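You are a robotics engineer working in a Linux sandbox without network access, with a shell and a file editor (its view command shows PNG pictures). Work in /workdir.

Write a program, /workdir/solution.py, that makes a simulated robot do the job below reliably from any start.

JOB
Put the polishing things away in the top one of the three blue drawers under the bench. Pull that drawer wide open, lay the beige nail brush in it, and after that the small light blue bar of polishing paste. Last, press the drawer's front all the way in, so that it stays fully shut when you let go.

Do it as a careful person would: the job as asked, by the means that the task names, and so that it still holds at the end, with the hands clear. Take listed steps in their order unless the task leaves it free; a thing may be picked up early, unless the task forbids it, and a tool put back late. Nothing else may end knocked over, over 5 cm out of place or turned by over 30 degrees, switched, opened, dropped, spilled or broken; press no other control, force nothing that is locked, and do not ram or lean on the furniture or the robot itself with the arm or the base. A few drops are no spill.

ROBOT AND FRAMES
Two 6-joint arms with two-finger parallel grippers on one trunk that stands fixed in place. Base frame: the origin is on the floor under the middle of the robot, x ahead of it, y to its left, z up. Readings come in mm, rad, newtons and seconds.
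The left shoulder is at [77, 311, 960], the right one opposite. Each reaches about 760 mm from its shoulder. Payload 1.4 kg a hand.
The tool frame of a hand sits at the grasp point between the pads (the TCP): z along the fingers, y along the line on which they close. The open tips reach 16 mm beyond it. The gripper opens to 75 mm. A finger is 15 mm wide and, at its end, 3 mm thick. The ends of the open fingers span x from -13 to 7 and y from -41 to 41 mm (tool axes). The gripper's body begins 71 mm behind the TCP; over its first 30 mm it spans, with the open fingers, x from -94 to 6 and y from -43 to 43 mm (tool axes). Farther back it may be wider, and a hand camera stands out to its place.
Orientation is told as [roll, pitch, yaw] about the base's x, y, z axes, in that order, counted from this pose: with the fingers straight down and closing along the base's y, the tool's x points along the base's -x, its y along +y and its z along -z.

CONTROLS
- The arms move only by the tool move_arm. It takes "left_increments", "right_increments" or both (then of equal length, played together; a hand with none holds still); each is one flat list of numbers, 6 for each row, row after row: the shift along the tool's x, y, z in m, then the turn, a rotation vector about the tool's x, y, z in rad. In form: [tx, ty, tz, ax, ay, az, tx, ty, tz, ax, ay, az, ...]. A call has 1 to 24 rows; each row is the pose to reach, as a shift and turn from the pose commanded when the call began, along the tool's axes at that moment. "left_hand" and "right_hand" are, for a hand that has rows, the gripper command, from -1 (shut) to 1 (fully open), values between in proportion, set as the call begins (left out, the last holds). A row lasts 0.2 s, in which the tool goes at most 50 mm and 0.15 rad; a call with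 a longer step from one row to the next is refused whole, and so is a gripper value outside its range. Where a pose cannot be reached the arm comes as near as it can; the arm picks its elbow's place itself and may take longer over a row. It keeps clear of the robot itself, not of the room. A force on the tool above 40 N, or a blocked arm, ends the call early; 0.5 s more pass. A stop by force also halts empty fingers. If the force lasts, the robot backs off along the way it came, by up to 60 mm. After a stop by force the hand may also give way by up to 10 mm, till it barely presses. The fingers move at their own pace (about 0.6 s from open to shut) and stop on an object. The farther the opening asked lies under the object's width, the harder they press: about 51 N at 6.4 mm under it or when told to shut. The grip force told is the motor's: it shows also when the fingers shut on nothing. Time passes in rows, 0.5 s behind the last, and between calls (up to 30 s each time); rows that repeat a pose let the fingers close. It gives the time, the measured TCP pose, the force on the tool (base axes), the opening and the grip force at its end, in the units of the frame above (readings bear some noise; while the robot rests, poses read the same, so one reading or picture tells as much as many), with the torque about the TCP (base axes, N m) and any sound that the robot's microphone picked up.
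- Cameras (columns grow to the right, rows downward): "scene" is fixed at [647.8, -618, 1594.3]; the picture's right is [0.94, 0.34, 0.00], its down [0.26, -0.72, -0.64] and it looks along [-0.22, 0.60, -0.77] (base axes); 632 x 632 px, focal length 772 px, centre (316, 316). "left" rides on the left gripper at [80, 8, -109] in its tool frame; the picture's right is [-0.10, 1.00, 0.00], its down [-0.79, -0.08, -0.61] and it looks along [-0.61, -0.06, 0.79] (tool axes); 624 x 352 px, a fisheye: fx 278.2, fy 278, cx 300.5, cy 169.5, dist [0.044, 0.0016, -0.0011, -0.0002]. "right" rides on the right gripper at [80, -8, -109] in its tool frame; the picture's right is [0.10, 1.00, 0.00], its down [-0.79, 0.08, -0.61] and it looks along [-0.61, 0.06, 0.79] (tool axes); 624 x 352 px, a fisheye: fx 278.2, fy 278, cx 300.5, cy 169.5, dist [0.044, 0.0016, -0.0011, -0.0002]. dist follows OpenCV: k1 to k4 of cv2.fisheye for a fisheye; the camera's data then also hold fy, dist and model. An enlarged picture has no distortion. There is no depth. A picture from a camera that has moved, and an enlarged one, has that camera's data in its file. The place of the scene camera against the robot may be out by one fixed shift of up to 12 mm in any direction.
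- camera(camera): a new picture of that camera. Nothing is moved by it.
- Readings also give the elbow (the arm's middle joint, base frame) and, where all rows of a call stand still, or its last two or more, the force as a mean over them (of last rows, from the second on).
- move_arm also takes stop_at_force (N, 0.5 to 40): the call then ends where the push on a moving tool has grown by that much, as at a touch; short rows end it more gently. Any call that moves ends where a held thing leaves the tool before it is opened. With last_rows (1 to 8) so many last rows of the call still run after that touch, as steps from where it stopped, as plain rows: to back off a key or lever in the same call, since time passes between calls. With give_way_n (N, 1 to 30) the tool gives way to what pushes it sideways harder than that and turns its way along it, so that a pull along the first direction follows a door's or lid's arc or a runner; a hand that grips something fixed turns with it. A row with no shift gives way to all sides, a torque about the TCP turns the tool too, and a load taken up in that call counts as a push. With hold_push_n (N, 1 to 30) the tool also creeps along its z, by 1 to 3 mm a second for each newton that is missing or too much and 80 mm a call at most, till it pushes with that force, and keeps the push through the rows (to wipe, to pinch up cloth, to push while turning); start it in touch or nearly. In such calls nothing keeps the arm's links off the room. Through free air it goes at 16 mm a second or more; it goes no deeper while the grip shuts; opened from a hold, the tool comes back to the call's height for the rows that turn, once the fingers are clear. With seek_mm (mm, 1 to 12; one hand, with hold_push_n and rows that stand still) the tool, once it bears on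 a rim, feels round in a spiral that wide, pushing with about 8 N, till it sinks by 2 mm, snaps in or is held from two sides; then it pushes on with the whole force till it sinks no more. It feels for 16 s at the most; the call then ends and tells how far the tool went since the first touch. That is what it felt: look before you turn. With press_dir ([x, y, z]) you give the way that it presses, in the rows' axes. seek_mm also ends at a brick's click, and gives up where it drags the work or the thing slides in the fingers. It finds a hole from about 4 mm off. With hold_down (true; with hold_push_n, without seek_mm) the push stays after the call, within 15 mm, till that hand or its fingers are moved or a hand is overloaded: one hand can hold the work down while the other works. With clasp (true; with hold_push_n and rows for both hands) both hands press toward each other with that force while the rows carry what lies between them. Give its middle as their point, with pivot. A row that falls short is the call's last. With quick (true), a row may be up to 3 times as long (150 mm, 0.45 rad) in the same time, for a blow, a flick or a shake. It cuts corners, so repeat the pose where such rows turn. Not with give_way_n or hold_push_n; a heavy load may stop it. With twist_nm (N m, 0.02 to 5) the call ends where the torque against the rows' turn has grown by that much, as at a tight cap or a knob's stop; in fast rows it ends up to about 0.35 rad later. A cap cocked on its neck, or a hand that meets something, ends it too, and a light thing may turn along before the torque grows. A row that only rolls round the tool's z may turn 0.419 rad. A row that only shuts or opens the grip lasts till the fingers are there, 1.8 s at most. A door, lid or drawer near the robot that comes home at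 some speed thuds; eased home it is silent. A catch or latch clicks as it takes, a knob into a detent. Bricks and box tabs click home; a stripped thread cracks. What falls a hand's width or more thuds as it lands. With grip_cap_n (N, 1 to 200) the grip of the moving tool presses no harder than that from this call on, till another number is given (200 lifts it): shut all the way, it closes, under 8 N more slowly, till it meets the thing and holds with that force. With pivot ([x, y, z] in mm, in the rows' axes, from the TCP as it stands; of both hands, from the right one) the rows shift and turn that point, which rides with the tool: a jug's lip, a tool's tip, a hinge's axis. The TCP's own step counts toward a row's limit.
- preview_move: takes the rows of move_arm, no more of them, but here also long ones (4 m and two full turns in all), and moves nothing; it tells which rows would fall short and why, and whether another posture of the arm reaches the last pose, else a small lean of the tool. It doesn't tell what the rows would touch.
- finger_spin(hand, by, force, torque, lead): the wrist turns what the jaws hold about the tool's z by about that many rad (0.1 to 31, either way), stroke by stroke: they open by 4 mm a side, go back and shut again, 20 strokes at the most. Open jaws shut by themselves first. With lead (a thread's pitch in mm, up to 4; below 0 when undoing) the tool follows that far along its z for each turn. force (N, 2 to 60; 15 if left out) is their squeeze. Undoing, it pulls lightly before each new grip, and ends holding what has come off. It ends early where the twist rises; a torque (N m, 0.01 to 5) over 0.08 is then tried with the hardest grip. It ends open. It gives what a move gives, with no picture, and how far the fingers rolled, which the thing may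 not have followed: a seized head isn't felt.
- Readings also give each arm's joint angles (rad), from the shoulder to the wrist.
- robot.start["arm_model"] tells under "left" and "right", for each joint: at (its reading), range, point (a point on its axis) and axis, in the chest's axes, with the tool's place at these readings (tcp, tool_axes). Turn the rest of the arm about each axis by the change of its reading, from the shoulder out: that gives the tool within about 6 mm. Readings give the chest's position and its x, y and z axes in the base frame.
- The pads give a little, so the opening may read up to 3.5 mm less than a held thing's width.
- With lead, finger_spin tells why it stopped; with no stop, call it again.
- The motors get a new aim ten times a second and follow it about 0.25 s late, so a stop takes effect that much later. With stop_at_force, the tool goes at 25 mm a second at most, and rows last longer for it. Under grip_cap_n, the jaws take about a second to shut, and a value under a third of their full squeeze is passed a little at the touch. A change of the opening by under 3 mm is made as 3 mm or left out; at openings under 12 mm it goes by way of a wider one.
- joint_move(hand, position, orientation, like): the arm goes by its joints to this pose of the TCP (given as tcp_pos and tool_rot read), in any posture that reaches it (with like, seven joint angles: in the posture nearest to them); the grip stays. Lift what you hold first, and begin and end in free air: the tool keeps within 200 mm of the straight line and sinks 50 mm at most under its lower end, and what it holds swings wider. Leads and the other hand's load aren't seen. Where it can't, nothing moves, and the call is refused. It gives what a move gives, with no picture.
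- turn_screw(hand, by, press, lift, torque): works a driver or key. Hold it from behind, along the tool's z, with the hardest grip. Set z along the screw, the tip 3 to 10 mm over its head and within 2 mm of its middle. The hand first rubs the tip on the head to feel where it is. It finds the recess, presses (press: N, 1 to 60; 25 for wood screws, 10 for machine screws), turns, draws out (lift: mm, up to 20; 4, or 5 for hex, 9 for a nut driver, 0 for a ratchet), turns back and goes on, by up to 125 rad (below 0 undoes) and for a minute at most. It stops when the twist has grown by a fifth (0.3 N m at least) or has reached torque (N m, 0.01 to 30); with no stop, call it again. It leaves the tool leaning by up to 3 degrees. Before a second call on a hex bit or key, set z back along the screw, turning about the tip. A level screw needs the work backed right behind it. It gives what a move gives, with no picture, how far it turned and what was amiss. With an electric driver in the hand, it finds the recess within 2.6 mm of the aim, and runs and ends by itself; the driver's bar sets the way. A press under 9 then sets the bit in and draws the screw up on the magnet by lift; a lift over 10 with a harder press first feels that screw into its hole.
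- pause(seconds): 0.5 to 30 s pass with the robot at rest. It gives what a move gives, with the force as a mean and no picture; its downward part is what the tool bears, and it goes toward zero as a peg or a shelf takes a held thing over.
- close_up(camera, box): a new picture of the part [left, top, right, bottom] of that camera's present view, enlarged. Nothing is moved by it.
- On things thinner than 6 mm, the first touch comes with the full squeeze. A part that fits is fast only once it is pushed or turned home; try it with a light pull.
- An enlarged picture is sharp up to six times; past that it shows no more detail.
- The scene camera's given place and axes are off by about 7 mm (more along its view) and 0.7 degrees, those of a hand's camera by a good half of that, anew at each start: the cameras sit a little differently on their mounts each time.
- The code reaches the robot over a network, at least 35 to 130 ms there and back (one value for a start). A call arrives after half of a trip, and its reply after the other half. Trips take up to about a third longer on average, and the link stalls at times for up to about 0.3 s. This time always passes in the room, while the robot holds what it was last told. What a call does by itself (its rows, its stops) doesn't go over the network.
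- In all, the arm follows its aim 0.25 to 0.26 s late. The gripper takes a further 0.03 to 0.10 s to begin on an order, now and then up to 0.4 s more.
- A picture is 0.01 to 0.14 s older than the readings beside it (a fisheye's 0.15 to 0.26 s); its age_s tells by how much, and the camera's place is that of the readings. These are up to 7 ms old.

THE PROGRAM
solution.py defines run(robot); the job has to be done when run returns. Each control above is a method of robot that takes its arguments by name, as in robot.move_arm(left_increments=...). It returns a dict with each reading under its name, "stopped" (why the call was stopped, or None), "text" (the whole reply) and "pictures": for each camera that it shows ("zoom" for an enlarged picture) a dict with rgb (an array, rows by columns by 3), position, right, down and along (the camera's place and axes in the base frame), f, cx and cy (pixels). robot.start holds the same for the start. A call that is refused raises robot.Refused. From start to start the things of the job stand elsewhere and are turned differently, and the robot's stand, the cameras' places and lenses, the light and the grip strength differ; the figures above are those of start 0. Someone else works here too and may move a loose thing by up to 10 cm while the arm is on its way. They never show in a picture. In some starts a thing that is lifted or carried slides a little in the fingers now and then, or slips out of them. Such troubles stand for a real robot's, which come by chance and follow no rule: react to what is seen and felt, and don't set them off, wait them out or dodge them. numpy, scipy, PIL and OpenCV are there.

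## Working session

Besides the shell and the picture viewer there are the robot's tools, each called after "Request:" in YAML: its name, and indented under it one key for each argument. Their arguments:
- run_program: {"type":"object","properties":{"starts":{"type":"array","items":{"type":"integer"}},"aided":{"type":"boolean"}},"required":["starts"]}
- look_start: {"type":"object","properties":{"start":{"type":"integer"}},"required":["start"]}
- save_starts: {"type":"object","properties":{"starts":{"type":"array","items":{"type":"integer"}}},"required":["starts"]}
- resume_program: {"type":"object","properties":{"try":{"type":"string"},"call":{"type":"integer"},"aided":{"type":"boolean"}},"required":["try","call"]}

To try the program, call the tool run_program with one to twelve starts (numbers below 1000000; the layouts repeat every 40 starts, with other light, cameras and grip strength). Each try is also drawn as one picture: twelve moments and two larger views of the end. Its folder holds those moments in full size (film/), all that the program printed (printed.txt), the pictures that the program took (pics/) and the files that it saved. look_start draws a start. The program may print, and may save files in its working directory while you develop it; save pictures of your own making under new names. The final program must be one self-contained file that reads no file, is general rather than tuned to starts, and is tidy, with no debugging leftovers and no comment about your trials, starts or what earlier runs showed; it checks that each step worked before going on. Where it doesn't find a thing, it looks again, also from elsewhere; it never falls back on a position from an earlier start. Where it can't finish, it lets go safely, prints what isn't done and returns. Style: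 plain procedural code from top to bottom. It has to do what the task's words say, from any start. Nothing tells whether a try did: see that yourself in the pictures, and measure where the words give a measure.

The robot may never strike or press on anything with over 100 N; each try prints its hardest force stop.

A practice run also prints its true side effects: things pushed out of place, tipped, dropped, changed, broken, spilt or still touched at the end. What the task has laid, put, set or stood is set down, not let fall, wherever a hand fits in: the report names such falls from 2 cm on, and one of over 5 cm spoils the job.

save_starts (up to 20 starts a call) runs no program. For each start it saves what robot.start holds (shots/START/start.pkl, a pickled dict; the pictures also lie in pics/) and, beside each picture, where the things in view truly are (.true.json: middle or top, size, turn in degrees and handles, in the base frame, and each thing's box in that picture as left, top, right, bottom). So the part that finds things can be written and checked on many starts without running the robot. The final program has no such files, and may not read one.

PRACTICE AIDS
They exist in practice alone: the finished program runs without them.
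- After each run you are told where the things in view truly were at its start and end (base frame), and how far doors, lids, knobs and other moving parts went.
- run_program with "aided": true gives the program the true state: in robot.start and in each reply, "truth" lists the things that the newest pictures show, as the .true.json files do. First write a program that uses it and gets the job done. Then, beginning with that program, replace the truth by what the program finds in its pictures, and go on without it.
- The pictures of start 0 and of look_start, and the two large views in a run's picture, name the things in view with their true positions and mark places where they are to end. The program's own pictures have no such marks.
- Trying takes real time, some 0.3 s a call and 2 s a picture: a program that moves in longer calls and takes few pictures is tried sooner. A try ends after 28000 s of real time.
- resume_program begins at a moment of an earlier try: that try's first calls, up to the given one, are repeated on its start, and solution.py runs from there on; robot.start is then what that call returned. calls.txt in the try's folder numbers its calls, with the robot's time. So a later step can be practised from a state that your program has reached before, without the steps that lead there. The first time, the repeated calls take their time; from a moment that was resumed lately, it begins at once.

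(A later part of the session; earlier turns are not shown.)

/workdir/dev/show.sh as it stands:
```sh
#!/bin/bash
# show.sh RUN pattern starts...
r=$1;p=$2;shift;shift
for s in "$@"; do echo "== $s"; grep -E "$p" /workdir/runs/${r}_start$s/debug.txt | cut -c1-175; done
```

Request:
run_program:
  starts: [80,81,82,83,84,85,86,87,88,89,90,91]

```text
start 80: the program ran to its end; ended at 204 s after 118 calls; force stops 0; side effects: none; picture: runs/014_start80/film.png
truly, at the start (base frame, mm): top drawer middle [771.0, 114.0, 612.0], slid to 0.0 (shut 0.0, open 320.0); nail brush middle [675.0, 105.0, 797.0], turned -119.0 degrees; polishing paste bar middle [419.0, 258.0, 789.0], turned -64.0 degrees
truly, at the end (base frame, mm): top drawer middle [771.0, 114.0, 612.0], slid to -0.0 (shut 0.0, open 320.0); nail brush middle [873.0, 133.0, 596.0], turned -135.0 degrees; polishing paste bar middle [804.0, 64.0, 588.0], turned 150.0 degrees; alcohol torch middle [361.0, 746.0, 844.0], turned -65.0 degrees; lower jaw cast middle [362.0, 846.0, 792.0], turned 7.0 degrees; wax spatula middle [498.0, 753.0, 790.0], turned -85.0 degrees; wax stick middle [520.0, 723.0, 785.0], turned -72.0 degrees
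truly, parts that move: top drawer slides from 0 (shut) to 320 (open) mm: 0 at the start, 0 to 320 on the way, -0 at the end; middle drawer slides from 0 (shut) to 320 (open) mm: 0 at the start, 0 to 0 on the way, 0 at the end; kitchen scale tare button slides from 0 (shut) to 2 (open) mm: -0 at the start, -0 to -0 on the way, -0 at the end; curing box door turns from 0 (shut) to 115 (open) degrees: 0 at the start, 0 to 0 on the way, 0 at the end; start button slides from 0 (shut) to 3 (open) mm: -0 at the start, -0 to -0 on the way, -0 at the end
The nail brush and the polishing paste are in the top drawer, and it is shut. calls 119

start 81: the program ran to its end; ended at 210 s after 124 calls; force stops 0; side effects: none; picture: runs/014_start81/film.png
truly, at the start (base frame, mm): top drawer middle [876.0, -65.0, 612.0], slid to 0.0 (shut 0.0, open 320.0); nail brush middle [736.0, 57.0, 797.0], turned -84.0 degrees; polishing paste bar middle [775.0, 225.0, 789.0], turned -40.0 degrees
truly, at the end (base frame, mm): top drawer middle [876.0, -65.0, 612.0], slid to -0.0 (shut 0.0, open 320.0); nail brush middle [910.0, -138.0, 596.0], turned -45.0 degrees; drawer top top [910.0, -65.0, 579.0], turned -90.0 degrees; polishing paste bar middle [829.0, -96.0, 588.0], turned -75.0 degrees
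truly, parts that move: top drawer slides from 0 (shut) to 320 (open) mm: 0 at the start, 0 to 315.2 on the way, -0 at the end; middle drawer slides from 0 (shut) to 320 (open) mm: 0 at the start, 0 to 0 on the way, 0 at the end; kitchen scale tare button slides from 0 (shut) to 2 (open) mm: -0 at the start, -0 to -0 on the way, -0 at the end; curing box door turns from 0 (shut) to 115 (open) degrees: 0 at the start, 0 to 0 on the way, 0 at the end
The nail brush and the polishing paste are in the top drawer, and it is shut. calls 125

start 82: the program ran to its end; ended at 232 s after 125 calls; force stops 0; side effects: none; picture: runs/014_start82/film.png
truly, at the start (base frame, mm): top drawer middle [826.0, -65.0, 612.0], slid to 0.0 (shut 0.0, open 320.0); nail brush middle [685.0, 54.0, 797.0], turned 83.0 degrees; polishing paste bar middle [665.0, 157.0, 789.0], turned -94.0 degrees
truly, at the end (base frame, mm): top drawer middle [826.0, -65.0, 612.0], slid to -0.0 (shut 0.0, open 320.0); nail brush middle [915.0, -122.0, 596.0], turned 2.0 degrees; drawer top top [860.0, -65.0, 579.0], turned -90.0 degrees; polishing paste bar middle [793.0, -113.0, 588.0], turned -75.0 degrees
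truly, parts that move: top drawer slides from 0 (shut) to 320 (open) mm: 0 at the start, 0 to 311.1 on the way, -0 at the end; middle drawer slides from 0 (shut) to 320 (open) mm: 0 at the start, 0 to 0 on the way, 0 at the end; curing box door turns from 0 (shut) to 115 (open) degrees: 0 at the start, 0 to 0 on the way, 0 at the end; start button slides from 0 (shut) to 3 (open) mm: -0 at the start, -0 to -0 on the way, -0 at the end; kitchen scale tare button slides from 0 (shut) to 2 (open) mm: -0 at the start, -0 to -0 on the way, -0 at the end
The nail brush and the polishing paste are in the top drawer, and it is shut. calls 126

start 83: the program ran to its end; ended at 212 s after 115 calls; force stops 0; side effects: none; picture: runs/014_start83/film.png
truly, at the start (base frame, mm): top drawer middle [771.0, 114.0, 612.0], slid to 0.0 (shut 0.0, open 320.0); nail brush middle [583.0, 86.0, 797.0], turned -91.0 degrees; polishing paste bar middle [478.0, 296.0, 789.0], turned 67.0 degrees; tall snuffing thimble middle [735.0, 297.0, 797.0], turned -45.0 degrees
truly, at the end (base frame, mm): top drawer middle [771.0, 114.0, 612.0], slid to -0.0 (shut 0.0, open 320.0); nail brush middle [878.0, 125.0, 596.0], turned -136.0 degrees; polishing paste bar middle [784.0, 33.0, 588.0], turned -59.0 degrees; alcohol torch middle [361.0, 746.0, 844.0], turned -65.0 degrees
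truly, parts that move: top drawer slides from 0 (shut) to 320 (open) mm: 0 at the start, 0 to 320 on the way, -0 at the end; middle drawer slides from 0 (shut) to 320 (open) mm: 0 at the start, 0 to 0 on the way, 0 at the end; kitchen scale tare button slides from 0 (shut) to 2 (open) mm: -0 at the start, -0 to -0 on the way, -0 at the end; tooth box lid turns from 0 (shut) to 170 (open) degrees: -0 at the start, -0 to -0 on the way, -0 at the end; tooth box lid turns from 0 (shut) to 170 (open) degrees: -0 at the start, -0 to -0 on the way, -0 at the end; tooth box lid turns from 0 (shut) to 170 (open) degrees: -0 at the start, -0 to -0 on the way, -0 at the end
The nail brush and the polishing paste are in the top drawer, and it is shut. calls 116

start 84: the program ran to its end; ended at 199 s after 112 calls; force stops 0; side effects: none; picture: runs/014_start84/film.png
truly, at the start (base frame, mm): top drawer middle [771.0, 114.0, 612.0], slid to 0.0 (shut 0.0, open 320.0); nail brush middle [634.0, 40.0, 797.0], turned 8.0 degrees; polishing paste bar middle [567.0, 211.0, 789.0], turned 83.0 degrees; torch head middle [361.0, 746.0, 917.0], turned -65.0 degrees; alcohol torch middle [361.0, 746.0, 844.0], turned -65.0 degrees; wax stick middle [520.0, 723.0, 785.0], turned -72.0 degrees; wax spatula middle [498.0, 753.0, 790.0], turned -85.0 degrees
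truly, at the end (base frame, mm): top drawer middle [771.0, 114.0, 612.0], slid to -0.0 (shut 0.0, open 320.0); nail brush middle [861.0, 117.0, 596.0], turned 45.0 degrees; polishing paste bar middle [775.0, 37.0, 588.0], turned -60.0 degrees; torch head middle [361.0, 746.0, 917.0], turned -65.0 degrees; alcohol torch middle [361.0, 746.0, 844.0], turned -65.0 degrees; lower wax rim middle [363.0, 841.0, 805.0], turned 7.0 degrees
truly, parts that move: top drawer slides from 0 (shut) to 320 (open) mm: 0 at the start, 0 to 318.5 on the way, -0 at the end; middle drawer slides from 0 (shut) to 320 (open) mm: 0 at the start, 0 to 0 on the way, 0 at the end; kitchen scale tare button slides from 0 (shut) to 2 (open) mm: -0 at the start, -0 to -0 on the way, -0 at the end; curing box door turns from 0 (shut) to 115 (open) degrees: 0 at the start, 0 to 0 on the way, 0 at the end
The nail brush and the polishing paste are in the top drawer, and it is shut. calls 113

start 85: the program ran to its end; ended at 205 s after 111 calls; force stops 0; side effects: none; picture: runs/014_start85/film.png
truly, at the start (base frame, mm): top drawer middle [876.0, -65.0, 612.0], slid to 0.0 (shut 0.0, open 320.0); nail brush middle [745.0, -26.0, 797.0], turned -117.0 degrees; polishing paste bar middle [780.0, 137.0, 789.0], turned -18.0 degrees
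truly, at the end (base frame, mm): top drawer middle [876.0, -65.0, 612.0], slid to -0.0 (shut 0.0, open 320.0); nail brush middle [950.0, -124.0, 596.0], turned -164.0 degrees; drawer top top [910.0, -65.0, 579.0], turned -90.0 degrees; polishing paste bar middle [835.0, -106.0, 588.0], turned -76.0 degrees
truly, parts that move: top drawer slides from 0 (shut) to 320 (open) mm: 0 at the start, 0 to 312.9 on the way, -0 at the end; middle drawer slides from 0 (shut) to 320 (open) mm: 0 at the start, 0 to 0 on the way, 0 at the end; kitchen scale tare button slides from 0 (shut) to 2 (open) mm: -0 at the start, -0 to -0 on the way, -0 at the end; curing box door turns from 0 (shut) to 115 (open) degrees: 0 at the start, 0 to 0 on the way, 0 at the end
The nail brush and the polishing paste are in the top drawer, and it is shut. calls 112

start 86: the program ran to its end; ended at 231 s after 124 calls; force stops 0; side effects: none; picture: runs/014_start86/film.png
truly, at the start (base frame, mm): top drawer middle [771.0, 114.0, 612.0], slid to 0.0 (shut 0.0, open 320.0); nail brush middle [622.0, 218.0, 797.0], turned 2.0 degrees; polishing paste bar middle [665.0, 133.0, 789.0], turned -149.0 degrees; torch head middle [361.0, 746.0, 917.0], turned -65.0 degrees; alcohol torch middle [361.0, 746.0, 844.0], turned -65.0 degrees; wax stick middle [520.0, 723.0, 785.0], turned -72.0 degrees; wax spatula middle [498.0, 753.0, 790.0], turned -85.0 degrees
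truly, at the end (base frame, mm): top drawer middle [771.0, 114.0, 612.0], slid to -0.0 (shut 0.0, open 320.0); nail brush middle [763.0, 274.0, 597.0], turned 44.0 degrees; torch head middle [361.0, 746.0, 917.0], turned -65.0 degrees; alcohol torch middle [361.0, 746.0, 844.0], turned -65.0 degrees
truly, parts that move: top drawer slides from 0 (shut) to 320 (open) mm: 0 at the start, 0 to 320 on the way, -0 at the end; middle drawer slides from 0 (shut) to 320 (open) mm: 0 at the start, 0 to 0 on the way, 0 at the end; curing box door turns from 0 (shut) to 115 (open) degrees: 0 at the start, 0 to 0 on the way, 0 at the end; start button slides from 0 (shut) to 3 (open) mm: -0 at the start, -0 to -0 on the way, -0 at the end; tooth box lid turns from 0 (shut) to 170 (open) degrees: -0 at the start, -0 to -0 on the way, -0 at the end
!! [call 45 move_arm stopped: stopped in row 5 (left hand): the held thing left the tool; the commanded pose is now the measured one]
 45 !! slipped 12.4 [ 73.  144.9 861.4] 
The nail brush and the polishing paste are in the top drawer, and it is shut. calls 125

start 87: the program ran to its end; ended at 227 s after 120 calls; force stops 0; side effects: none; picture: runs/014_start87/film.png
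truly, at the start (base frame, mm): top drawer middle [826.0, -15.0, 612.0], slid to 0.0 (shut 0.0, open 320.0); nail brush middle [697.0, 198.0, 797.0], turned -118.0 degrees; polishing paste bar middle [765.0, 156.0, 789.0], turned 81.0 degrees
truly, at the end (base frame, mm): top drawer middle [826.0, -15.0, 612.0], slid to -0.0 (shut 0.0, open 320.0)
truly, parts that move: top drawer slides from 0 (shut) to 320 (open) mm: 0 at the start, 0 to 313.5 on the way, -0 at the end; middle drawer slides from 0 (shut) to 320 (open) mm: 0 at the start, 0 to 0 on the way, 0 at the end; kitchen scale tare button slides from 0 (shut) to 2 (open) mm: -0 at the start, -0 to -0 on the way, -0 at the end; curing box door turns from 0 (shut) to 115 (open) degrees: 0 at the start, 0 to 0 on the way, 0 at the end; start button slides from 0 (shut) to 3 (open) mm: -0 at the start, -0 to -0 on the way, -0 at the end
The nail brush and the polishing paste are in the top drawer, and it is shut. calls 121

start 88: the program ran to its end; ended at 210 s after 116 calls; force stops 0; side effects: none; picture: runs/014_start88/film.png
truly, at the start (base frame, mm): top drawer middle [771.0, 114.0, 612.0], slid to 0.0 (shut 0.0, open 320.0); nail brush middle [610.0, 57.0, 797.0], turned 39.0 degrees; polishing paste bar middle [530.0, 242.0, 789.0], turned -74.0 degrees
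truly, at the end (base frame, mm): top drawer middle [771.0, 114.0, 612.0], slid to -0.0 (shut 0.0, open 320.0); nail brush middle [875.0, 137.0, 596.0], turned 44.0 degrees; polishing paste bar middle [776.0, 253.0, 588.0], turned 28.0 degrees; torch head middle [361.0, 746.0, 917.0], turned -65.0 degrees; alcohol torch middle [361.0, 746.0, 844.0], turned -65.0 degrees; lower wax rim middle [363.0, 841.0, 805.0], turned 7.0 degrees
truly, parts that move: top drawer slides from 0 (shut) to 320 (open) mm: 0 at the start, 0 to 320 on the way, -0 at the end; middle drawer slides from 0 (shut) to 320 (open) mm: 0 at the start, 0 to 0 on the way, 0 at the end; tooth box lid turns from 0 (shut) to 170 (open) degrees: -0 at the start, -0 to -0 on the way, -0 at the end; tooth box lid turns from 0 (shut) to 170 (open) degrees: -0 at the start, -0 to -0 on the way, -0 at the end; tooth box lid turns from 0 (shut) to 170 (open) degrees: -0 at the start, -0 to -0 on the way, -0 at the end; tooth box lid turns from 0 (shut) to 170 (open) degrees: -0 at the start, -0 to -0 on the way, -0 at the end; curing box door turns from 0 (shut) to 115 (open) degrees: 0 at the start, 0 to 0 on the way, 0 at the end
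The nail brush and the polishing paste are in the top drawer, and it is shut. calls 117

start 89: the program ran to its end; ended at 205 s after 110 calls; force stops 0; side effects: none; picture: runs/014_start89/film.png
truly, at the start (base frame, mm): top drawer middle [776.0, -115.0, 612.0], slid to 0.0 (shut 0.0, open 320.0); nail brush middle [718.0, -81.0, 797.0], turned 168.0 degrees; polishing paste bar middle [670.0, 133.0, 789.0], turned 162.0 degrees
truly, at the end (base frame, mm): top drawer middle [776.0, -115.0, 612.0], slid to -0.0 (shut 0.0, open 320.0)
truly, parts that move: top drawer slides from 0 (shut) to 320 (open) mm: 0 at the start, 0 to 312.5 on the way, -0 at the end; middle drawer slides from 0 (shut) to 320 (open) mm: 0 at the start, 0 to 0 on the way, 0 at the end; curing box door turns from 0 (shut) to 115 (open) degrees: 0 at the start, 0 to 0 on the way, 0 at the end; kitchen scale tare button slides from 0 (shut) to 2 (open) mm: -0 at the start, -0 to -0 on the way, -0 at the end; start button slides from 0 (shut) to 3 (open) mm: -0 at the start, -0 to -0 on the way, -0 at the end
The nail brush and the polishing paste are in the top drawer, and it is shut. calls 111

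start 90: the program ran to its end; ended at 250 s after 141 calls; force stops 0; side effects: none; picture: runs/014_start90/film.png
truly, at the start (base frame, mm): top drawer middle [876.0, -65.0, 612.0], slid to 0.0 (shut 0.0, open 320.0); nail brush middle [732.0, -12.0, 797.0], turned -75.0 degrees; polishing paste bar middle [738.0, 123.0, 789.0], turned 104.0 degrees
truly, at the end (base frame, mm): top drawer middle [876.0, -65.0, 612.0], slid to -0.0 (shut 0.0, open 320.0); nail brush middle [997.0, 28.0, 596.0], turned -16.0 degrees; drawer top top [910.0, -65.0, 579.0], turned -90.0 degrees; polishing paste bar middle [835.0, -106.0, 588.0], turned 105.0 degrees
truly, parts that move: top drawer slides from 0 (shut) to 320 (open) mm: 0 at the start, 0 to 317.2 on the way, -0 at the end; middle drawer slides from 0 (shut) to 320 (open) mm: 0 at the start, 0 to 0 on the way, 0 at the end; kitchen scale tare button slides from 0 (shut) to 2 (open) mm: -0 at the start, -0 to -0 on the way, -0 at the end; start button slides from 0 (shut) to 3 (open) mm: -0 at the start, -0 to -0 on the way, -0 at the end; curing box door turns from 0 (shut) to 115 (open) degrees: 0 at the start, 0 to 0 on the way, 0 at the end
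The nail brush and the polishing paste are in the top drawer, and it is shut. calls 142

start 91: the program ran to its end; ended at 206 s after 120 calls; force stops 0; side effects: none; picture: runs/014_start91/film.png
truly, at the start (base frame, mm): top drawer middle [826.0, -65.0, 612.0], slid to 0.0 (shut 0.0, open 320.0); nail brush middle [746.0, 18.0, 797.0], turned 2.0 degrees; polishing paste bar middle [714.0, 233.0, 789.0], turned -4.0 degrees
truly, at the end (base frame, mm): top drawer middle [826.0, -65.0, 612.0], slid to -0.0 (shut 0.0, open 320.0); nail brush middle [772.0, -132.0, 596.0], turned -92.0 degrees; polishing paste bar middle [854.0, -119.0, 588.0], turned -46.0 degrees
truly, parts that move: top drawer slides from 0 (shut) to 320 (open) mm: 0 at the start, 0 to 316.9 on the way, -0 at the end; middle drawer slides from 0 (shut) to 320 (open) mm: 0 at the start, 0 to 0 on the way, 0 at the end; curing box door turns from 0 (shut) to 115 (open) degrees: 0 at the start, 0 to 0 on the way, 0 at the end; start button slides from 0 (shut) to 3 (open) mm: -0 at the start, -0 to -0 on the way, -0 at the end
The nail brush and the polishing paste are in the top drawer, and it is shut. calls 121
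```

```bash
cd /workdir; dev/show.sh 014 "plan|!!|gripped|lifted|over|touch|laid|still|find (left|right|scene) nail 780" 86; dev/show.sh 014 "plan|!!|gripped|lifted|over|touch|laid|still" 87 89 90; ls runs/014_start86 runs/014_start86/film
```

```text
== 86
 33 find scene nail 780.0 100 [150.7 182.1 779.8] [-42.]
 35 find left nail 780.0 100 [145.8 177.8 776. ] [-42.6]
 35 plan left cost 5.8 lean 44 skew 0 along 0 at [146. 178. 776.] -43 
 38 still 0.85 [-0.5  4.   1.6] [0.6]
 43 gripped 35.6 19.4 
 44 lifted 35.6 
!! [call 45 move_arm stopped: stopped in row 5 (left hand): the held thing left the tool; the commanded pose is now the measured one]
 45 !! slipped 12.4 [ 73.  144.9 861.4] 
 47 find scene nail 780.0 73 [137.2 182.2 781.5] [-49.6]
 49 find left nail 780.0 70 [133.7 180.2 778.9] [-51.8]
 49 plan left cost 5.8 lean 44 skew 0 along 0 at [134. 180. 779.] -52 
 52 still 0.62 [ 3.4 -0.6 -1.3] [-0.2]
 61 gripped 33.5 19.6 
 62 lifted 33.5 
 66 over 33.5 
 68 touch 33.9 6.1 
 69 laid 33.9 [0.4 0.2 0.3] [-5.5, 4.4, 3.2] 
 73 still 0.81 [ 0.3 -0.  -1.7] [-0.4]
 78 plan right cost 6.5 lean 68 skew 8 along -28 at [127.  89. 782.] -16 
 81 still 0.89 [-4.2 -3.3  4. ] [0.4]
 90 gripped 24.6 20.0 
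 91 lifted 24.6 
 95 over 24.6 
 97 touch 24.9 6.4 
102 laid 24.8 [ 7.6 -3.3  4.9] [0.2, -0.2, 5.4] 
106 still 1.0 [ 6.3 -5.8  0.4] [0.]
== 87
 38 plan left cost 3.6 lean 64 skew -16 along 0 at [ 51. 220. 779.] 63 
 41 still 0.66 [-4.3  1.9  2.6] [0.3]
 47 gripped 37.0 16.4 
 48 lifted 36.9 
 52 over 36.9 
 54 touch 37.0 7.1 
 59 laid 35.9 [ 2.3 -2.2  1.3] [-9.2, 4.8, 9.8] 
 63 still 0.93 [ 1.6 -2.8  1.7] [0.1]
 66 plan PUSH left cost 12.1 [-90.  40.   0.   0.  64.] at [118. 170. 780.] 81 
 69 still 1.0 [-0.4  0.1 -0.7] [0.1]
 78 plan left cost 1.2 lean 48 skew 8 along 0 at [ 32. 202. 782.] 125 
 81 still 0.87 [-5.3 -5.6 -2.7] [-0.2]
 87 gripped 24.8 16.5 
 88 lifted 24.8 
 91 over 24.6 
 93 touch 24.9 7.8 
 98 laid 24.8 [ 4.3 -3.5  3.3] [-7.6, 6.6, 8.6] 
102 still 1.0 [10.9 -9.4 -0.4] [-0.6]
== 89
 34 plan right cost 1.2 lean 56 skew 8 along -15 at [124.  32. 786.] 169 
 37 still 0.86 [-3.6 -2.4 -0.2] [-0.3]
 43 gripped 35.6 16.4 
 44 lifted 35.6 
 48 over 35.6 
 50 touch 35.8 7.0 
 55 laid 35.8 [ 2.7  0.7 -0.6] [1.4, -0.6, 0.3] 
 59 still 1.0 [8.9 2.1 0.4] [1.3]
 62 plan left cost 0.0 lean 40 skew 0 along 0 at [ 69. 248. 782.] 162 
 65 still 0.92 [1.5 1.7 2.2] [0.6]
 72 gripped 24.6 17.0 
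 73 lifted 24.6 
 77 over 24.6 
 79 touch 24.8 7.1 
 84 laid 24.8 [ 2.9 -4.2  3.6] [-4.1, 6.4, 9.5] 
 88 still 1.0 [ 5.5 -5.5  3.4] [0.7]
== 90
 38 plan PUSH right cost 9.9 [24. 16.  0. 36. 74.] at [ 36.  56. 783.] 105 
 41 still 0.79 [ 0.6 -3.   1.4] [-1.8]
 55 plan left cost 13.0 lean 76 skew 16 along -38 at [ 75.  68. 778.] 137 
 58 still 0.27 [-0.3 -7.7  3.2] [12.1]
 60 plan left cost 12.7 lean 76 skew 16 along -38 at [ 74.  66. 780.] 137 
 63 still 0.33 [ 0.3 -7.2  1.7] [10.7]
 74 gripped 38.4 16.8 
 75 lifted 38.0 
 79 over 38.0 
 81 touch 37.6 3.2 
 86 laid 35.7 [ 9.8 -4.5  8.1] [1.4, 0.5, 5.7] 
 90 still 0.99 [15.3 -3.3 -1.9] [0.5]
 93 plan left cost 6.5 lean 72 skew 32 along -6 at [ 41. 188. 779.] 104 
 96 still 0.84 [ 2.  -8.5  5.4] [-1.6]
106 gripped 24.7 16.5 
107 lifted 24.7 
110 over 24.7 
112 touch 24.7 7.0 
117 laid 24.7 [ 4.3 -2.9  3.1] [6.1, -3.1, 1.7] 
121 still 0.95 [ 4.5 -3.3 -0.9] [0.8]
runs/014_start86:
calls.txt
debug.txt
film
film.png
log.pkl
pics
printed.txt
solution.py

runs/014_start86/film:
00_0s.png
01_13s.png
02_35s.png
03_47s.png
04_60s.png
05_86s.png
06_103s.png
07_130s.png
08_156s.png
09_174s.png
10_205s.png
11_231s.png
```

View /workdir/runs/014_start86/film.png

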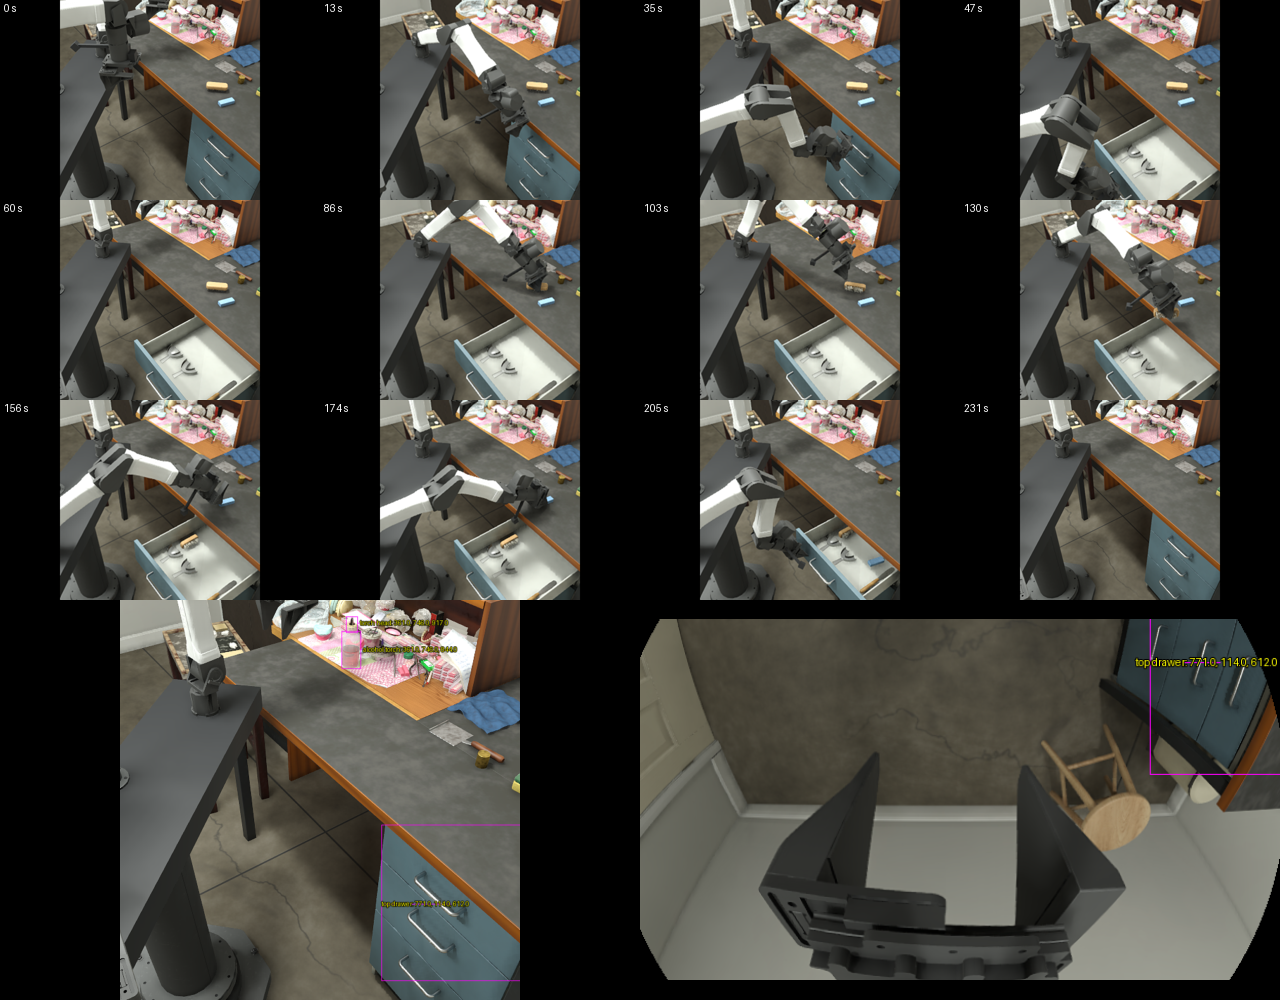

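Request:
run_program:
  starts: [92,93,94,95,96,97,98,99,130,134,133,127]

```text
start 92: the program ran to its end; ended at 195 s after 112 calls; force stops 0; side effects: none; picture: runs/015_start92/film.png
truly, at the start (base frame, mm): top drawer middle [826.0, -65.0, 612.0], slid to 0.0 (shut 0.0, open 320.0); nail brush middle [726.0, 40.0, 797.0], turned 121.0 degrees; polishing paste bar middle [735.0, 192.0, 789.0], turned -6.0 degrees
truly, at the end (base frame, mm): top drawer middle [826.0, -65.0, 612.0], slid to -0.0 (shut 0.0, open 320.0); drawer top top [860.0, -65.0, 579.0], turned -90.0 degrees; polishing paste bar middle [794.0, -121.0, 588.0], turned -75.0 degrees
truly, parts that move: top drawer slides from 0 (shut) to 320 (open) mm: 0 at the start, 0 to 318.2 on the way, -0 at the end; middle drawer slides from 0 (shut) to 320 (open) mm: 0 at the start, 0 to 0 on the way, 0 at the end; curing box door turns from 0 (shut) to 115 (open) degrees: 0 at the start, 0 to 0 on the way, 0 at the end; start button slides from 0 (shut) to 3 (open) mm: -0 at the start, -0 to -0 on the way, -0 at the end
The nail brush and the polishing paste are in the top drawer, and it is shut. calls 113

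start 93: the program ran to its end; ended at 437 s after 225 calls; force stops 0; side effects: none; picture: runs/015_start93/film.png
truly, at the start (base frame, mm): top drawer middle [726.0, -65.0, 612.0], slid to 0.0 (shut 0.0, open 320.0); nail brush middle [722.0, 98.0, 797.0], turned -136.0 degrees; polishing paste bar middle [637.0, 111.0, 789.0], turned -105.0 degrees
truly, at the end (base frame, mm): top drawer middle [726.0, -65.0, 612.0], slid to -0.0 (shut 0.0, open 320.0)
truly, parts that move: top drawer slides from 0 (shut) to 320 (open) mm: 0 at the start, 0 to 311 on the way, -0 at the end; middle drawer slides from 0 (shut) to 320 (open) mm: 0 at the start, 0 to 0 on the way, 0 at the end; curing box door turns from 0 (shut) to 115 (open) degrees: 0 at the start, 0 to 0 on the way, 0 at the end; start button slides from 0 (shut) to 3 (open) mm: -0 at the start, -0 to -0 on the way, -0 at the end; tooth box lid turns from 0 (shut) to 170 (open) degrees: -0 at the start, -0 to -0 on the way, -0 at the end; kitchen scale tare button slides from 0 (shut) to 2 (open) mm: -0 at the start, -0 to -0 on the way, -0 at the end
!! [call 99 move_arm stopped: stopped in row 1 (left hand): the held thing left the tool; the commanded pose is now the measured one]
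 99 !! slipped 0.0 [153.7 186.9 840.8] 
!! [call 120 move_arm stopped: stopped in row 8 (left hand): the held thing left the tool; the commanded pose is now the measured one]
120 !! slipped 1.6 [103.9  46.4 885.5] 
!! [call 138 move_arm stopped: stopped in row 5 (left hand): the held thing left the tool; the commanded pose is now the measured one]
138 !! slipped 26.0 [102.9  51.  889.5] 
The nail brush and the polishing paste are in the top drawer, and it is shut. calls 226

start 94: the program ran to its end; ended at 253 s after 134 calls; force stops 0; side effects: none; picture: runs/015_start94/film.png
truly, at the start (base frame, mm): top drawer middle [771.0, 114.0, 612.0], slid to 0.0 (shut 0.0, open 320.0); nail brush middle [721.0, 145.0, 797.0], turned 108.0 degrees; polishing paste bar middle [495.0, 224.0, 789.0], turned -46.0 degrees; torch head middle [361.0, 746.0, 917.0], turned -65.0 degrees; alcohol torch middle [361.0, 746.0, 844.0], turned -65.0 degrees; wax stick middle [520.0, 723.0, 785.0], turned -72.0 degrees; wax spatula middle [498.0, 753.0, 790.0], turned -85.0 degrees; lower wax rim middle [363.0, 841.0, 805.0], turned 7.0 degrees; wax stick middle [533.0, 731.0, 786.0], turned -75.0 degrees
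truly, at the end (base frame, mm): top drawer middle [771.0, 114.0, 612.0], slid to -0.0 (shut 0.0, open 320.0); nail brush middle [772.0, 259.0, 596.0], turned -148.0 degrees; polishing paste bar middle [781.0, 48.0, 588.0], turned 121.0 degrees; torch head middle [361.0, 746.0, 917.0], turned -65.0 degrees; alcohol torch middle [361.0, 746.0, 844.0], turned -65.0 degrees
truly, parts that move: top drawer slides from 0 (shut) to 320 (open) mm: 0 at the start, 0 to 320 on the way, -0 at the end; middle drawer slides from 0 (shut) to 320 (open) mm: 0 at the start, 0 to 0 on the way, 0 at the end; curing box door turns from 0 (shut) to 115 (open) degrees: 0 at the start, 0 to 0 on the way, 0 at the end; start button slides from 0 (shut) to 3 (open) mm: -0 at the start, -0 to -0 on the way, -0 at the end
The nail brush and the polishing paste are in the top drawer, and it is shut. calls 135

start 95: the program ran to its end; ended at 250 s after 135 calls; force stops 0; side effects: none; picture: runs/015_start95/film.png
truly, at the start (base frame, mm): top drawer middle [776.0, -65.0, 612.0], slid to 0.0 (shut 0.0, open 320.0); nail brush middle [671.0, -57.0, 797.0], turned 22.0 degrees; polishing paste bar middle [723.0, 89.0, 789.0], turned 15.0 degrees
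truly, at the end (base frame, mm): top drawer middle [776.0, -65.0, 612.0], slid to -0.0 (shut 0.0, open 320.0)
truly, parts that move: top drawer slides from 0 (shut) to 320 (open) mm: 0 at the start, 0 to 314.9 on the way, -0 at the end; middle drawer slides from 0 (shut) to 320 (open) mm: 0 at the start, 0 to 0 on the way, 0 at the end; kitchen scale tare button slides from 0 (shut) to 2 (open) mm: -0 at the start, -0 to -0 on the way, -0 at the end; start button slides from 0 (shut) to 3 (open) mm: -0 at the start, -0 to -0 on the way, -0 at the end; curing box door turns from 0 (shut) to 115 (open) degrees: 0 at the start, 0 to 0 on the way, 0 at the end
!! [call 49 move_arm stopped: stopped in row 4 (right hand): the held thing left the tool; the commanded pose is now the measured one]
 49 !! slipped 15.0 [ 49.6   1.5 893.2] 
The nail brush and the polishing paste are in the top drawer, and it is shut. calls 136

start 96: the program ran to its end; ended at 215 s after 117 calls; force stops 0; side effects: none; picture: runs/015_start96/film.png
truly, at the start (base frame, mm): top drawer middle [609.0, -630.0, 612.0], slid to 0.0 (shut 0.0, open 320.0); nail brush middle [653.0, -548.0, 797.0], turned -56.0 degrees; polishing paste bar middle [779.0, -309.0, 789.0], turned -17.0 degrees
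truly, at the end (base frame, mm): top drawer middle [609.0, -630.0, 612.0], slid to -0.0 (shut 0.0, open 320.0); nail brush middle [555.0, -652.0, 596.0], turned -120.0 degrees; polishing paste bar middle [601.0, -704.0, 588.0], turned -14.0 degrees
truly, parts that move: top drawer slides from 0 (shut) to 320 (open) mm: 0 at the start, 0 to 309.1 on the way, -0 at the end; middle drawer slides from 0 (shut) to 320 (open) mm: 0 at the start, 0 to 0 on the way, 0 at the end; kitchen scale tare button slides from 0 (shut) to 2 (open) mm: -0 at the start, -0 to -0 on the way, -0 at the end; curing box door turns from 0 (shut) to 115 (open) degrees: 0 at the start, 0 to 0 on the way, 0 at the end; start button slides from 0 (shut) to 3 (open) mm: -0 at the start, -0 to -0 on the way, -0 at the end; tooth box lid turns from 0 (shut) to 170 (open) degrees: -0 at the start, -0 to -0 on the way, -0 at the end
The nail brush and the polishing paste are in the top drawer, and it is shut. calls 118

start 97: the program ran to its end; ended at 215 s after 114 calls; force stops 0; side effects: none; picture: runs/015_start97/film.png
truly, at the start (base frame, mm): top drawer middle [701.0, 184.0, 612.0], slid to 0.0 (shut 0.0, open 320.0); nail brush middle [626.0, 161.0, 797.0], turned 153.0 degrees; polishing paste bar middle [557.0, 274.0, 789.0], turned 84.0 degrees; tall snuffing thimble middle [665.0, 368.0, 797.0], turned -45.0 degrees; hot rim plate middle [639.0, 450.0, 789.0], turned -42.0 degrees
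truly, at the end (base frame, mm): top drawer middle [701.0, 184.0, 612.0], slid to -0.0 (shut 0.0, open 320.0); nail brush middle [732.0, 134.0, 596.0], turned 150.0 degrees; polishing paste bar middle [724.0, 306.0, 588.0], turned 46.0 degrees
truly, parts that move: top drawer slides from 0 (shut) to 320 (open) mm: 0 at the start, 0 to 320 on the way, -0 at the end; middle drawer slides from 0 (shut) to 320 (open) mm: 0 at the start, 0 to 0 on the way, 0 at the end; curing box door turns from 0 (shut) to 115 (open) degrees: 0 at the start, 0 to 0 on the way, 0 at the end; start button slides from 0 (shut) to 3 (open) mm: -0 at the start, -0 to -0 on the way, -0 at the end
The nail brush and the polishing paste are in the top drawer, and it is shut. calls 115

start 98: the program ran to its end; ended at 194 s after 109 calls; force stops 0; side effects: none; picture: runs/015_start98/film.png
truly, at the start (base frame, mm): top drawer middle [776.0, -65.0, 612.0], slid to 0.0 (shut 0.0, open 320.0); nail brush middle [691.0, -36.0, 797.0], turned 69.0 degrees; polishing paste bar middle [651.0, 216.0, 789.0], turned 176.0 degrees
truly, at the end (base frame, mm): top drawer middle [776.0, -65.0, 612.0], slid to -0.0 (shut 0.0, open 320.0)
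truly, parts that move: top drawer slides from 0 (shut) to 320 (open) mm: 0 at the start, 0 to 314.9 on the way, -0 at the end; middle drawer slides from 0 (shut) to 320 (open) mm: 0 at the start, 0 to 0 on the way, 0 at the end; start button slides from 0 (shut) to 3 (open) mm: -0 at the start, -0 to -0 on the way, -0 at the end; curing box door turns from 0 (shut) to 115 (open) degrees: 0 at the start, 0 to 0 on the way, 0 at the end
The nail brush and the polishing paste are in the top drawer, and it is shut. calls 110

start 99: the program ran to its end; ended at 219 s after 121 calls; force stops 0; side effects: none; picture: runs/015_start99/film.png
truly, at the start (base frame, mm): top drawer middle [826.0, -65.0, 612.0], slid to 0.0 (shut 0.0, open 320.0); nail brush middle [692.0, -1.0, 797.0], turned 81.0 degrees; polishing paste bar middle [745.0, 128.0, 789.0], turned -168.0 degrees
truly, at the end (base frame, mm): top drawer middle [826.0, -65.0, 612.0], slid to -0.0 (shut 0.0, open 320.0); nail brush middle [911.0, -124.0, 596.0], turned 0.0 degrees; drawer top top [860.0, -65.0, 579.0], turned -90.0 degrees; polishing paste bar middle [795.0, -119.0, 588.0], turned 104.0 degrees
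truly, parts that move: top drawer slides from 0 (shut) to 320 (open) mm: 0 at the start, 0 to 319.1 on the way, -0 at the end; middle drawer slides from 0 (shut) to 320 (open) mm: 0 at the start, 0 to 0 on the way, 0 at the end; curing box door turns from 0 (shut) to 115 (open) degrees: 0 at the start, 0 to 0 on the way, 0 at the end; kitchen scale tare button slides from 0 (shut) to 2 (open) mm: -0 at the start, -0 to -0 on the way, -0 at the end; start button slides from 0 (shut) to 3 (open) mm: -0 at the start, -0 to -0 on the way, -0 at the end
The nail brush and the polishing paste are in the top drawer, and it is shut. calls 122

start 130: the program ran to its end; ended at 221 s after 126 calls; force stops 0; side effects: none; picture: runs/015_start130/film.png
truly, at the start (base frame, mm): top drawer middle [876.0, -65.0, 612.0], slid to 0.0 (shut 0.0, open 320.0); nail brush middle [732.0, -12.0, 797.0], turned -75.0 degrees; polishing paste bar middle [738.0, 123.0, 789.0], turned 104.0 degrees
truly, at the end (base frame, mm): top drawer middle [876.0, -65.0, 612.0], slid to -0.0 (shut 0.0, open 320.0); drawer top top [910.0, -65.0, 579.0], turned -90.0 degrees; polishing paste bar middle [835.0, -111.0, 588.0], turned 106.0 degrees
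truly, parts that move: top drawer slides from 0 (shut) to 320 (open) mm: 0 at the start, 0 to 315.5 on the way, -0 at the end; middle drawer slides from 0 (shut) to 320 (open) mm: 0 at the start, 0 to 0 on the way, 0 at the end; kitchen scale tare button slides from 0 (shut) to 2 (open) mm: -0 at the start, -0 to -0 on the way, -0 at the end; start button slides from 0 (shut) to 3 (open) mm: -0 at the start, -0 to -0 on the way, -0 at the end; curing box door turns from 0 (shut) to 115 (open) degrees: 0 at the start, 0 to 0 on the way, 0 at the end
The nail brush and the polishing paste are in the top drawer, and it is shut. calls 127

start 134: the program ran to its end; ended at 240 s after 136 calls; force stops 0; side effects: none; picture: runs/015_start134/film.png
truly, at the start (base frame, mm): top drawer middle [771.0, 114.0, 612.0], slid to 0.0 (shut 0.0, open 320.0); nail brush middle [721.0, 144.0, 797.0], turned 108.0 degrees; polishing paste bar middle [495.0, 223.0, 789.0], turned -46.0 degrees
truly, at the end (base frame, mm): top drawer middle [771.0, 114.0, 612.0], slid to -0.0 (shut 0.0, open 320.0); nail brush middle [773.0, 256.0, 596.0], turned -152.0 degrees; polishing paste bar middle [802.0, 61.0, 588.0], turned 150.0 degrees; torch head middle [361.0, 746.0, 917.0], turned -65.0 degrees; alcohol torch middle [361.0, 746.0, 844.0], turned -65.0 degrees; lower wax rim middle [363.0, 841.0, 805.0], turned 7.0 degrees; wax spatula middle [498.0, 753.0, 790.0], turned -85.0 degrees; lower jaw cast middle [363.0, 846.0, 792.0], turned 7.0 degrees; wax stick middle [520.0, 723.0, 785.0], turned -72.0 degrees
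truly, parts that move: top drawer slides from 0 (shut) to 320 (open) mm: 0 at the start, 0 to 320 on the way, -0 at the end; middle drawer slides from 0 (shut) to 320 (open) mm: 0 at the start, 0 to 0 on the way, 0 at the end; curing box door turns from 0 (shut) to 115 (open) degrees: 0 at the start, 0 to 0 on the way, 0 at the end; start button slides from 0 (shut) to 3 (open) mm: -0 at the start, -0 to -0 on the way, -0 at the end; lathe switch turns from 0 (shut) to 44 (open) degrees: -0 at the start, -0 to -0 on the way, -0 at the end
The nail brush and the polishing paste are in the top drawer, and it is shut. calls 137

start 133: the program ran to its end; ended at 211 s after 158 calls; force stops 2, the hardest at 46 N; side effects: none; picture: runs/015_start133/film.png
truly, at the start (base frame, mm): top drawer middle [726.0, -65.0, 612.0], slid to 0.0 (shut 0.0, open 320.0); nail brush middle [722.0, 98.0, 797.0], turned -136.0 degrees; polishing paste bar middle [637.0, 111.0, 789.0], turned -105.0 degrees
truly, at the end (base frame, mm): top drawer middle [441.0, -65.0, 612.0], slid to 284.5 (shut 0.0, open 320.0); nail brush middle [722.0, 98.0, 797.0], turned -136.0 degrees; drawer top top [476.0, -65.0, 579.0], turned -90.0 degrees; polishing paste bar middle [637.0, 111.0, 789.0], turned -105.0 degrees
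truly, parts that move: top drawer slides from 0 (shut) to 320 (open) mm: 0 at the start, 0 to 314 on the way, 284.5 at the end; middle drawer slides from 0 (shut) to 320 (open) mm: 0 at the start, 0 to 0 on the way, 0 at the end; kitchen scale tare button slides from 0 (shut) to 2 (open) mm: -0 at the start, -0 to -0 on the way, -0 at the end
!! [call 121 move_arm stopped: stopped in row 2 (right hand): the arm was blocked (arm near the robot's body); the commanded pose is now the measured one]
!! [call 137 move_arm stopped: stopped in row 1 (right hand): the force on the tool passed its limit at 46 N (the readings are from after the stop); the commanded pose is now the measured one]
!! [call 144 move_arm stopped: stopped in row 1 (right hand): the force on the tool passed its limit at 40 N (the readings are from after the stop); the commanded pose is now the measured one]
Stopped: the top drawer did not come wide open. Not done: pull the top drawer wide open; lay the nail brush in it; lay the polishing paste in it; press it shut. calls 159

start 127: the program ran to its end; ended at 284 s after 164 calls; force stops 0; side effects: none; picture: runs/015_start127/film.png
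truly, at the start (base frame, mm): top drawer middle [826.0, -15.0, 612.0], slid to 0.0 (shut 0.0, open 320.0); nail brush middle [697.0, 198.0, 797.0], turned -118.0 degrees; polishing paste bar middle [765.0, 156.0, 789.0], turned 81.0 degrees
truly, at the end (base frame, mm): top drawer middle [826.0, -15.0, 612.0], slid to -0.0 (shut 0.0, open 320.0); nail brush middle [773.0, -73.0, 596.0], turned 75.0 degrees; polishing paste bar middle [880.0, -83.0, 588.0], turned 120.0 degrees
truly, parts that move: top drawer slides from 0 (shut) to 320 (open) mm: 0 at the start, 0 to 312.5 on the way, -0 at the end; middle drawer slides from 0 (shut) to 320 (open) mm: 0 at the start, 0 to 0 on the way, 0 at the end; kitchen scale tare button slides from 0 (shut) to 2 (open) mm: -0 at the start, -0 to -0 on the way, -0 at the end; curing box door turns from 0 (shut) to 115 (open) degrees: 0 at the start, 0 to 0 on the way, 0 at the end; start button slides from 0 (shut) to 3 (open) mm: -0 at the start, -0 to -0 on the way, -0 at the end
The nail brush and the polishing paste are in the top drawer, and it is shut. calls 165
```

```bash
cd /workdir; cut -c1-190 runs/015_start133/debug.txt | grep -v "votes" | head -150
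```

```text
  1 locate scene True [  1.2 155.  228.    1.   13.    0.2   0.4]
  5 locate left True [  1.4 107.  113.   34.   35.   -0.1   0.4]
  7 locate left True [  6.5 148.  158.   43.   43.   -0.1   0.4]
  9 locate left True [  2.1 135.  157.   44.   45.    0.1   0.4]
 12 locate right True [  3.  102.  119.   37.   42.   -0.1   0.4]
 14 locate right True [  3.8 110.  162.   38.   38.   -0.2   0.4]
 16 locate right True [  5.7 169.  193.   46.   47.    0.    0.3]
 16 slide left [  0. 648.   0.   1.] [  0.  30.  35. 104.] gap 8.0 spare 23.0
 16 slide right [  0. 648.   0.  -1.] [  0.  30.  35. 104.] gap 8.0 spare 95.0
 18 locate right True [  4.8 137.  149.   23.   23.   -0.2   0.4]
 22 grip 9.4 [  1.9   0.3 648.1]
 24 bear [-291.7    1.6  644.2] [ 5.6 -5.7 -0.5] 
 25 bear [-294.5    1.5  644.1] [ 5.6 -4.8  0.8] 
 26 bear [-297.4    1.3  644. ] [ 4.6 -3.9 -0.7] 
 27 bear [-303.1    1.2  644.2] [ 4.5 -5.   0.2] 
 28 bear [-307.5    1.2  643.9] [ 4.1 -3.7  0.1] 
 29 bear [-310.5    1.1  644. ] [ 5.  -4.9  0.4] 
 30 bear [-315.8    1.1  644. ] [ 5.1 -3.4 -0.2] 
 31 bear [-320.1    0.8  643.8] [ 4.5 -1.9 -0.1] 
 35 locate right False [  2.4  11.   43.    9.   21.  309.9   2.5]
 38 locate right False [  2.  53. 147.   0.  21.   0.  12.]
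 40 locate right False [  2.  54. 152.   0.  21.   0.  12.]
 42 locate right True [ 1.5 46.  48.   0.   0.   0.  12. ]
 44 locate right True [ 0.5 49.  72.   0.  11.   0.  12. ]
 46 locate scene False [  0.1  82.  247.   15.   76.  303.8   1.8]
 48 locate right True [  0.4  43.   43.    0.    0.  320.    3.7]
 60 grip 0.0 [-332.9  171.3  633.6]
 64 locate right True [ 1.4 54.  54.   0.   0.   0.  12. ]
 66 locate right True [  0.6 128.  208.   28.   76.  303.7   1.4]
 68 locate right True [  0.4 131.  209.   28.   76.  303.7   1.4]
 70 locate right True [  0.1 125.  200.   27.   76.  303.8   1.4]
 72 locate right True [  0.5 132.  209.   29.   76.  303.3   1.3]
 74 locate scene False [  0.1  92.  247.   15.   76.  303.5   1.7]
 76 locate right True [  0.2  42.   59.    0.    0.  320.    3.7]
 88 grip 0.0 [-335.3   95.2  725.6]
 92 locate right True [  2.1  44.   55.    5.    7.  306.8   1.8]
 94 locate right True [  3.3  51.   72.    4.    7.  307.7   1.8]
 96 locate right True [  3.5  49.   72.    6.    9.  307.2   1.7]
 98 locate right True [  1.8  49.   70.    5.    9.  306.9   1.7]
100 locate right True [  1.2  46.   69.    6.    9.  307.    1.7]
102 locate scene False [  0.1  91.  247.   15.   76.  303.4   1.7]
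104 locate right False [  0.    0.    0.    0.    0.  320.    3.7]
116 grip 0.0 [-481.3  129.   881. ]
120 locate right False [ 0.  0.  0.  0.  0.  0. 12.]
!! [call 121 move_arm stopped: stopped in row 2 (right hand): the arm was blocked (arm near the robot's body); the commanded pose is now the measured one]
123 locate right False [  0.2  68.  245.    0.   27.    0.   12. ]
125 locate right False [  0.3  73.  241.    0.   24.    0.   12. ]
127 locate right False [  1.5  86.  236.    2.   71.  293.7   2.3]
129 locate right False [  0.4  55.  251.    0.   36.    0.   12. ]
131 locate scene False [  0.1  91.  247.   16.   76.  303.6   1.7]
133 locate right False [  1.2   4.   34.    4.   14.  323.2   2.1]
!! [call 137 move_arm stopped: stopped in row 1 (right hand): the force on the tool passed its limit at 46 N (the readings are from after the stop); the commanded pose is now the measured on
!! [call 144 move_arm stopped: stopped in row 1 (right hand): the force on the tool passed its limit at 40 N (the readings are from after the stop); the commanded pose is now the measured on
144 grip 26.6 [-293.2    4.   653.1]
148 locate right False [  0.1  10.   35.   10.   23.  287.    2.4]
151 locate right True [  0.3  92.  196.   27.   76.  281.    1.5]
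153 locate right True [  0.1 122.  272.   28.   67.  215.5   1.4]
Stopped: the top drawer did not come wide open. Not done: pull the top drawer wide open; lay the nail brush in it; lay the polishing paste in it; press it shut.
```

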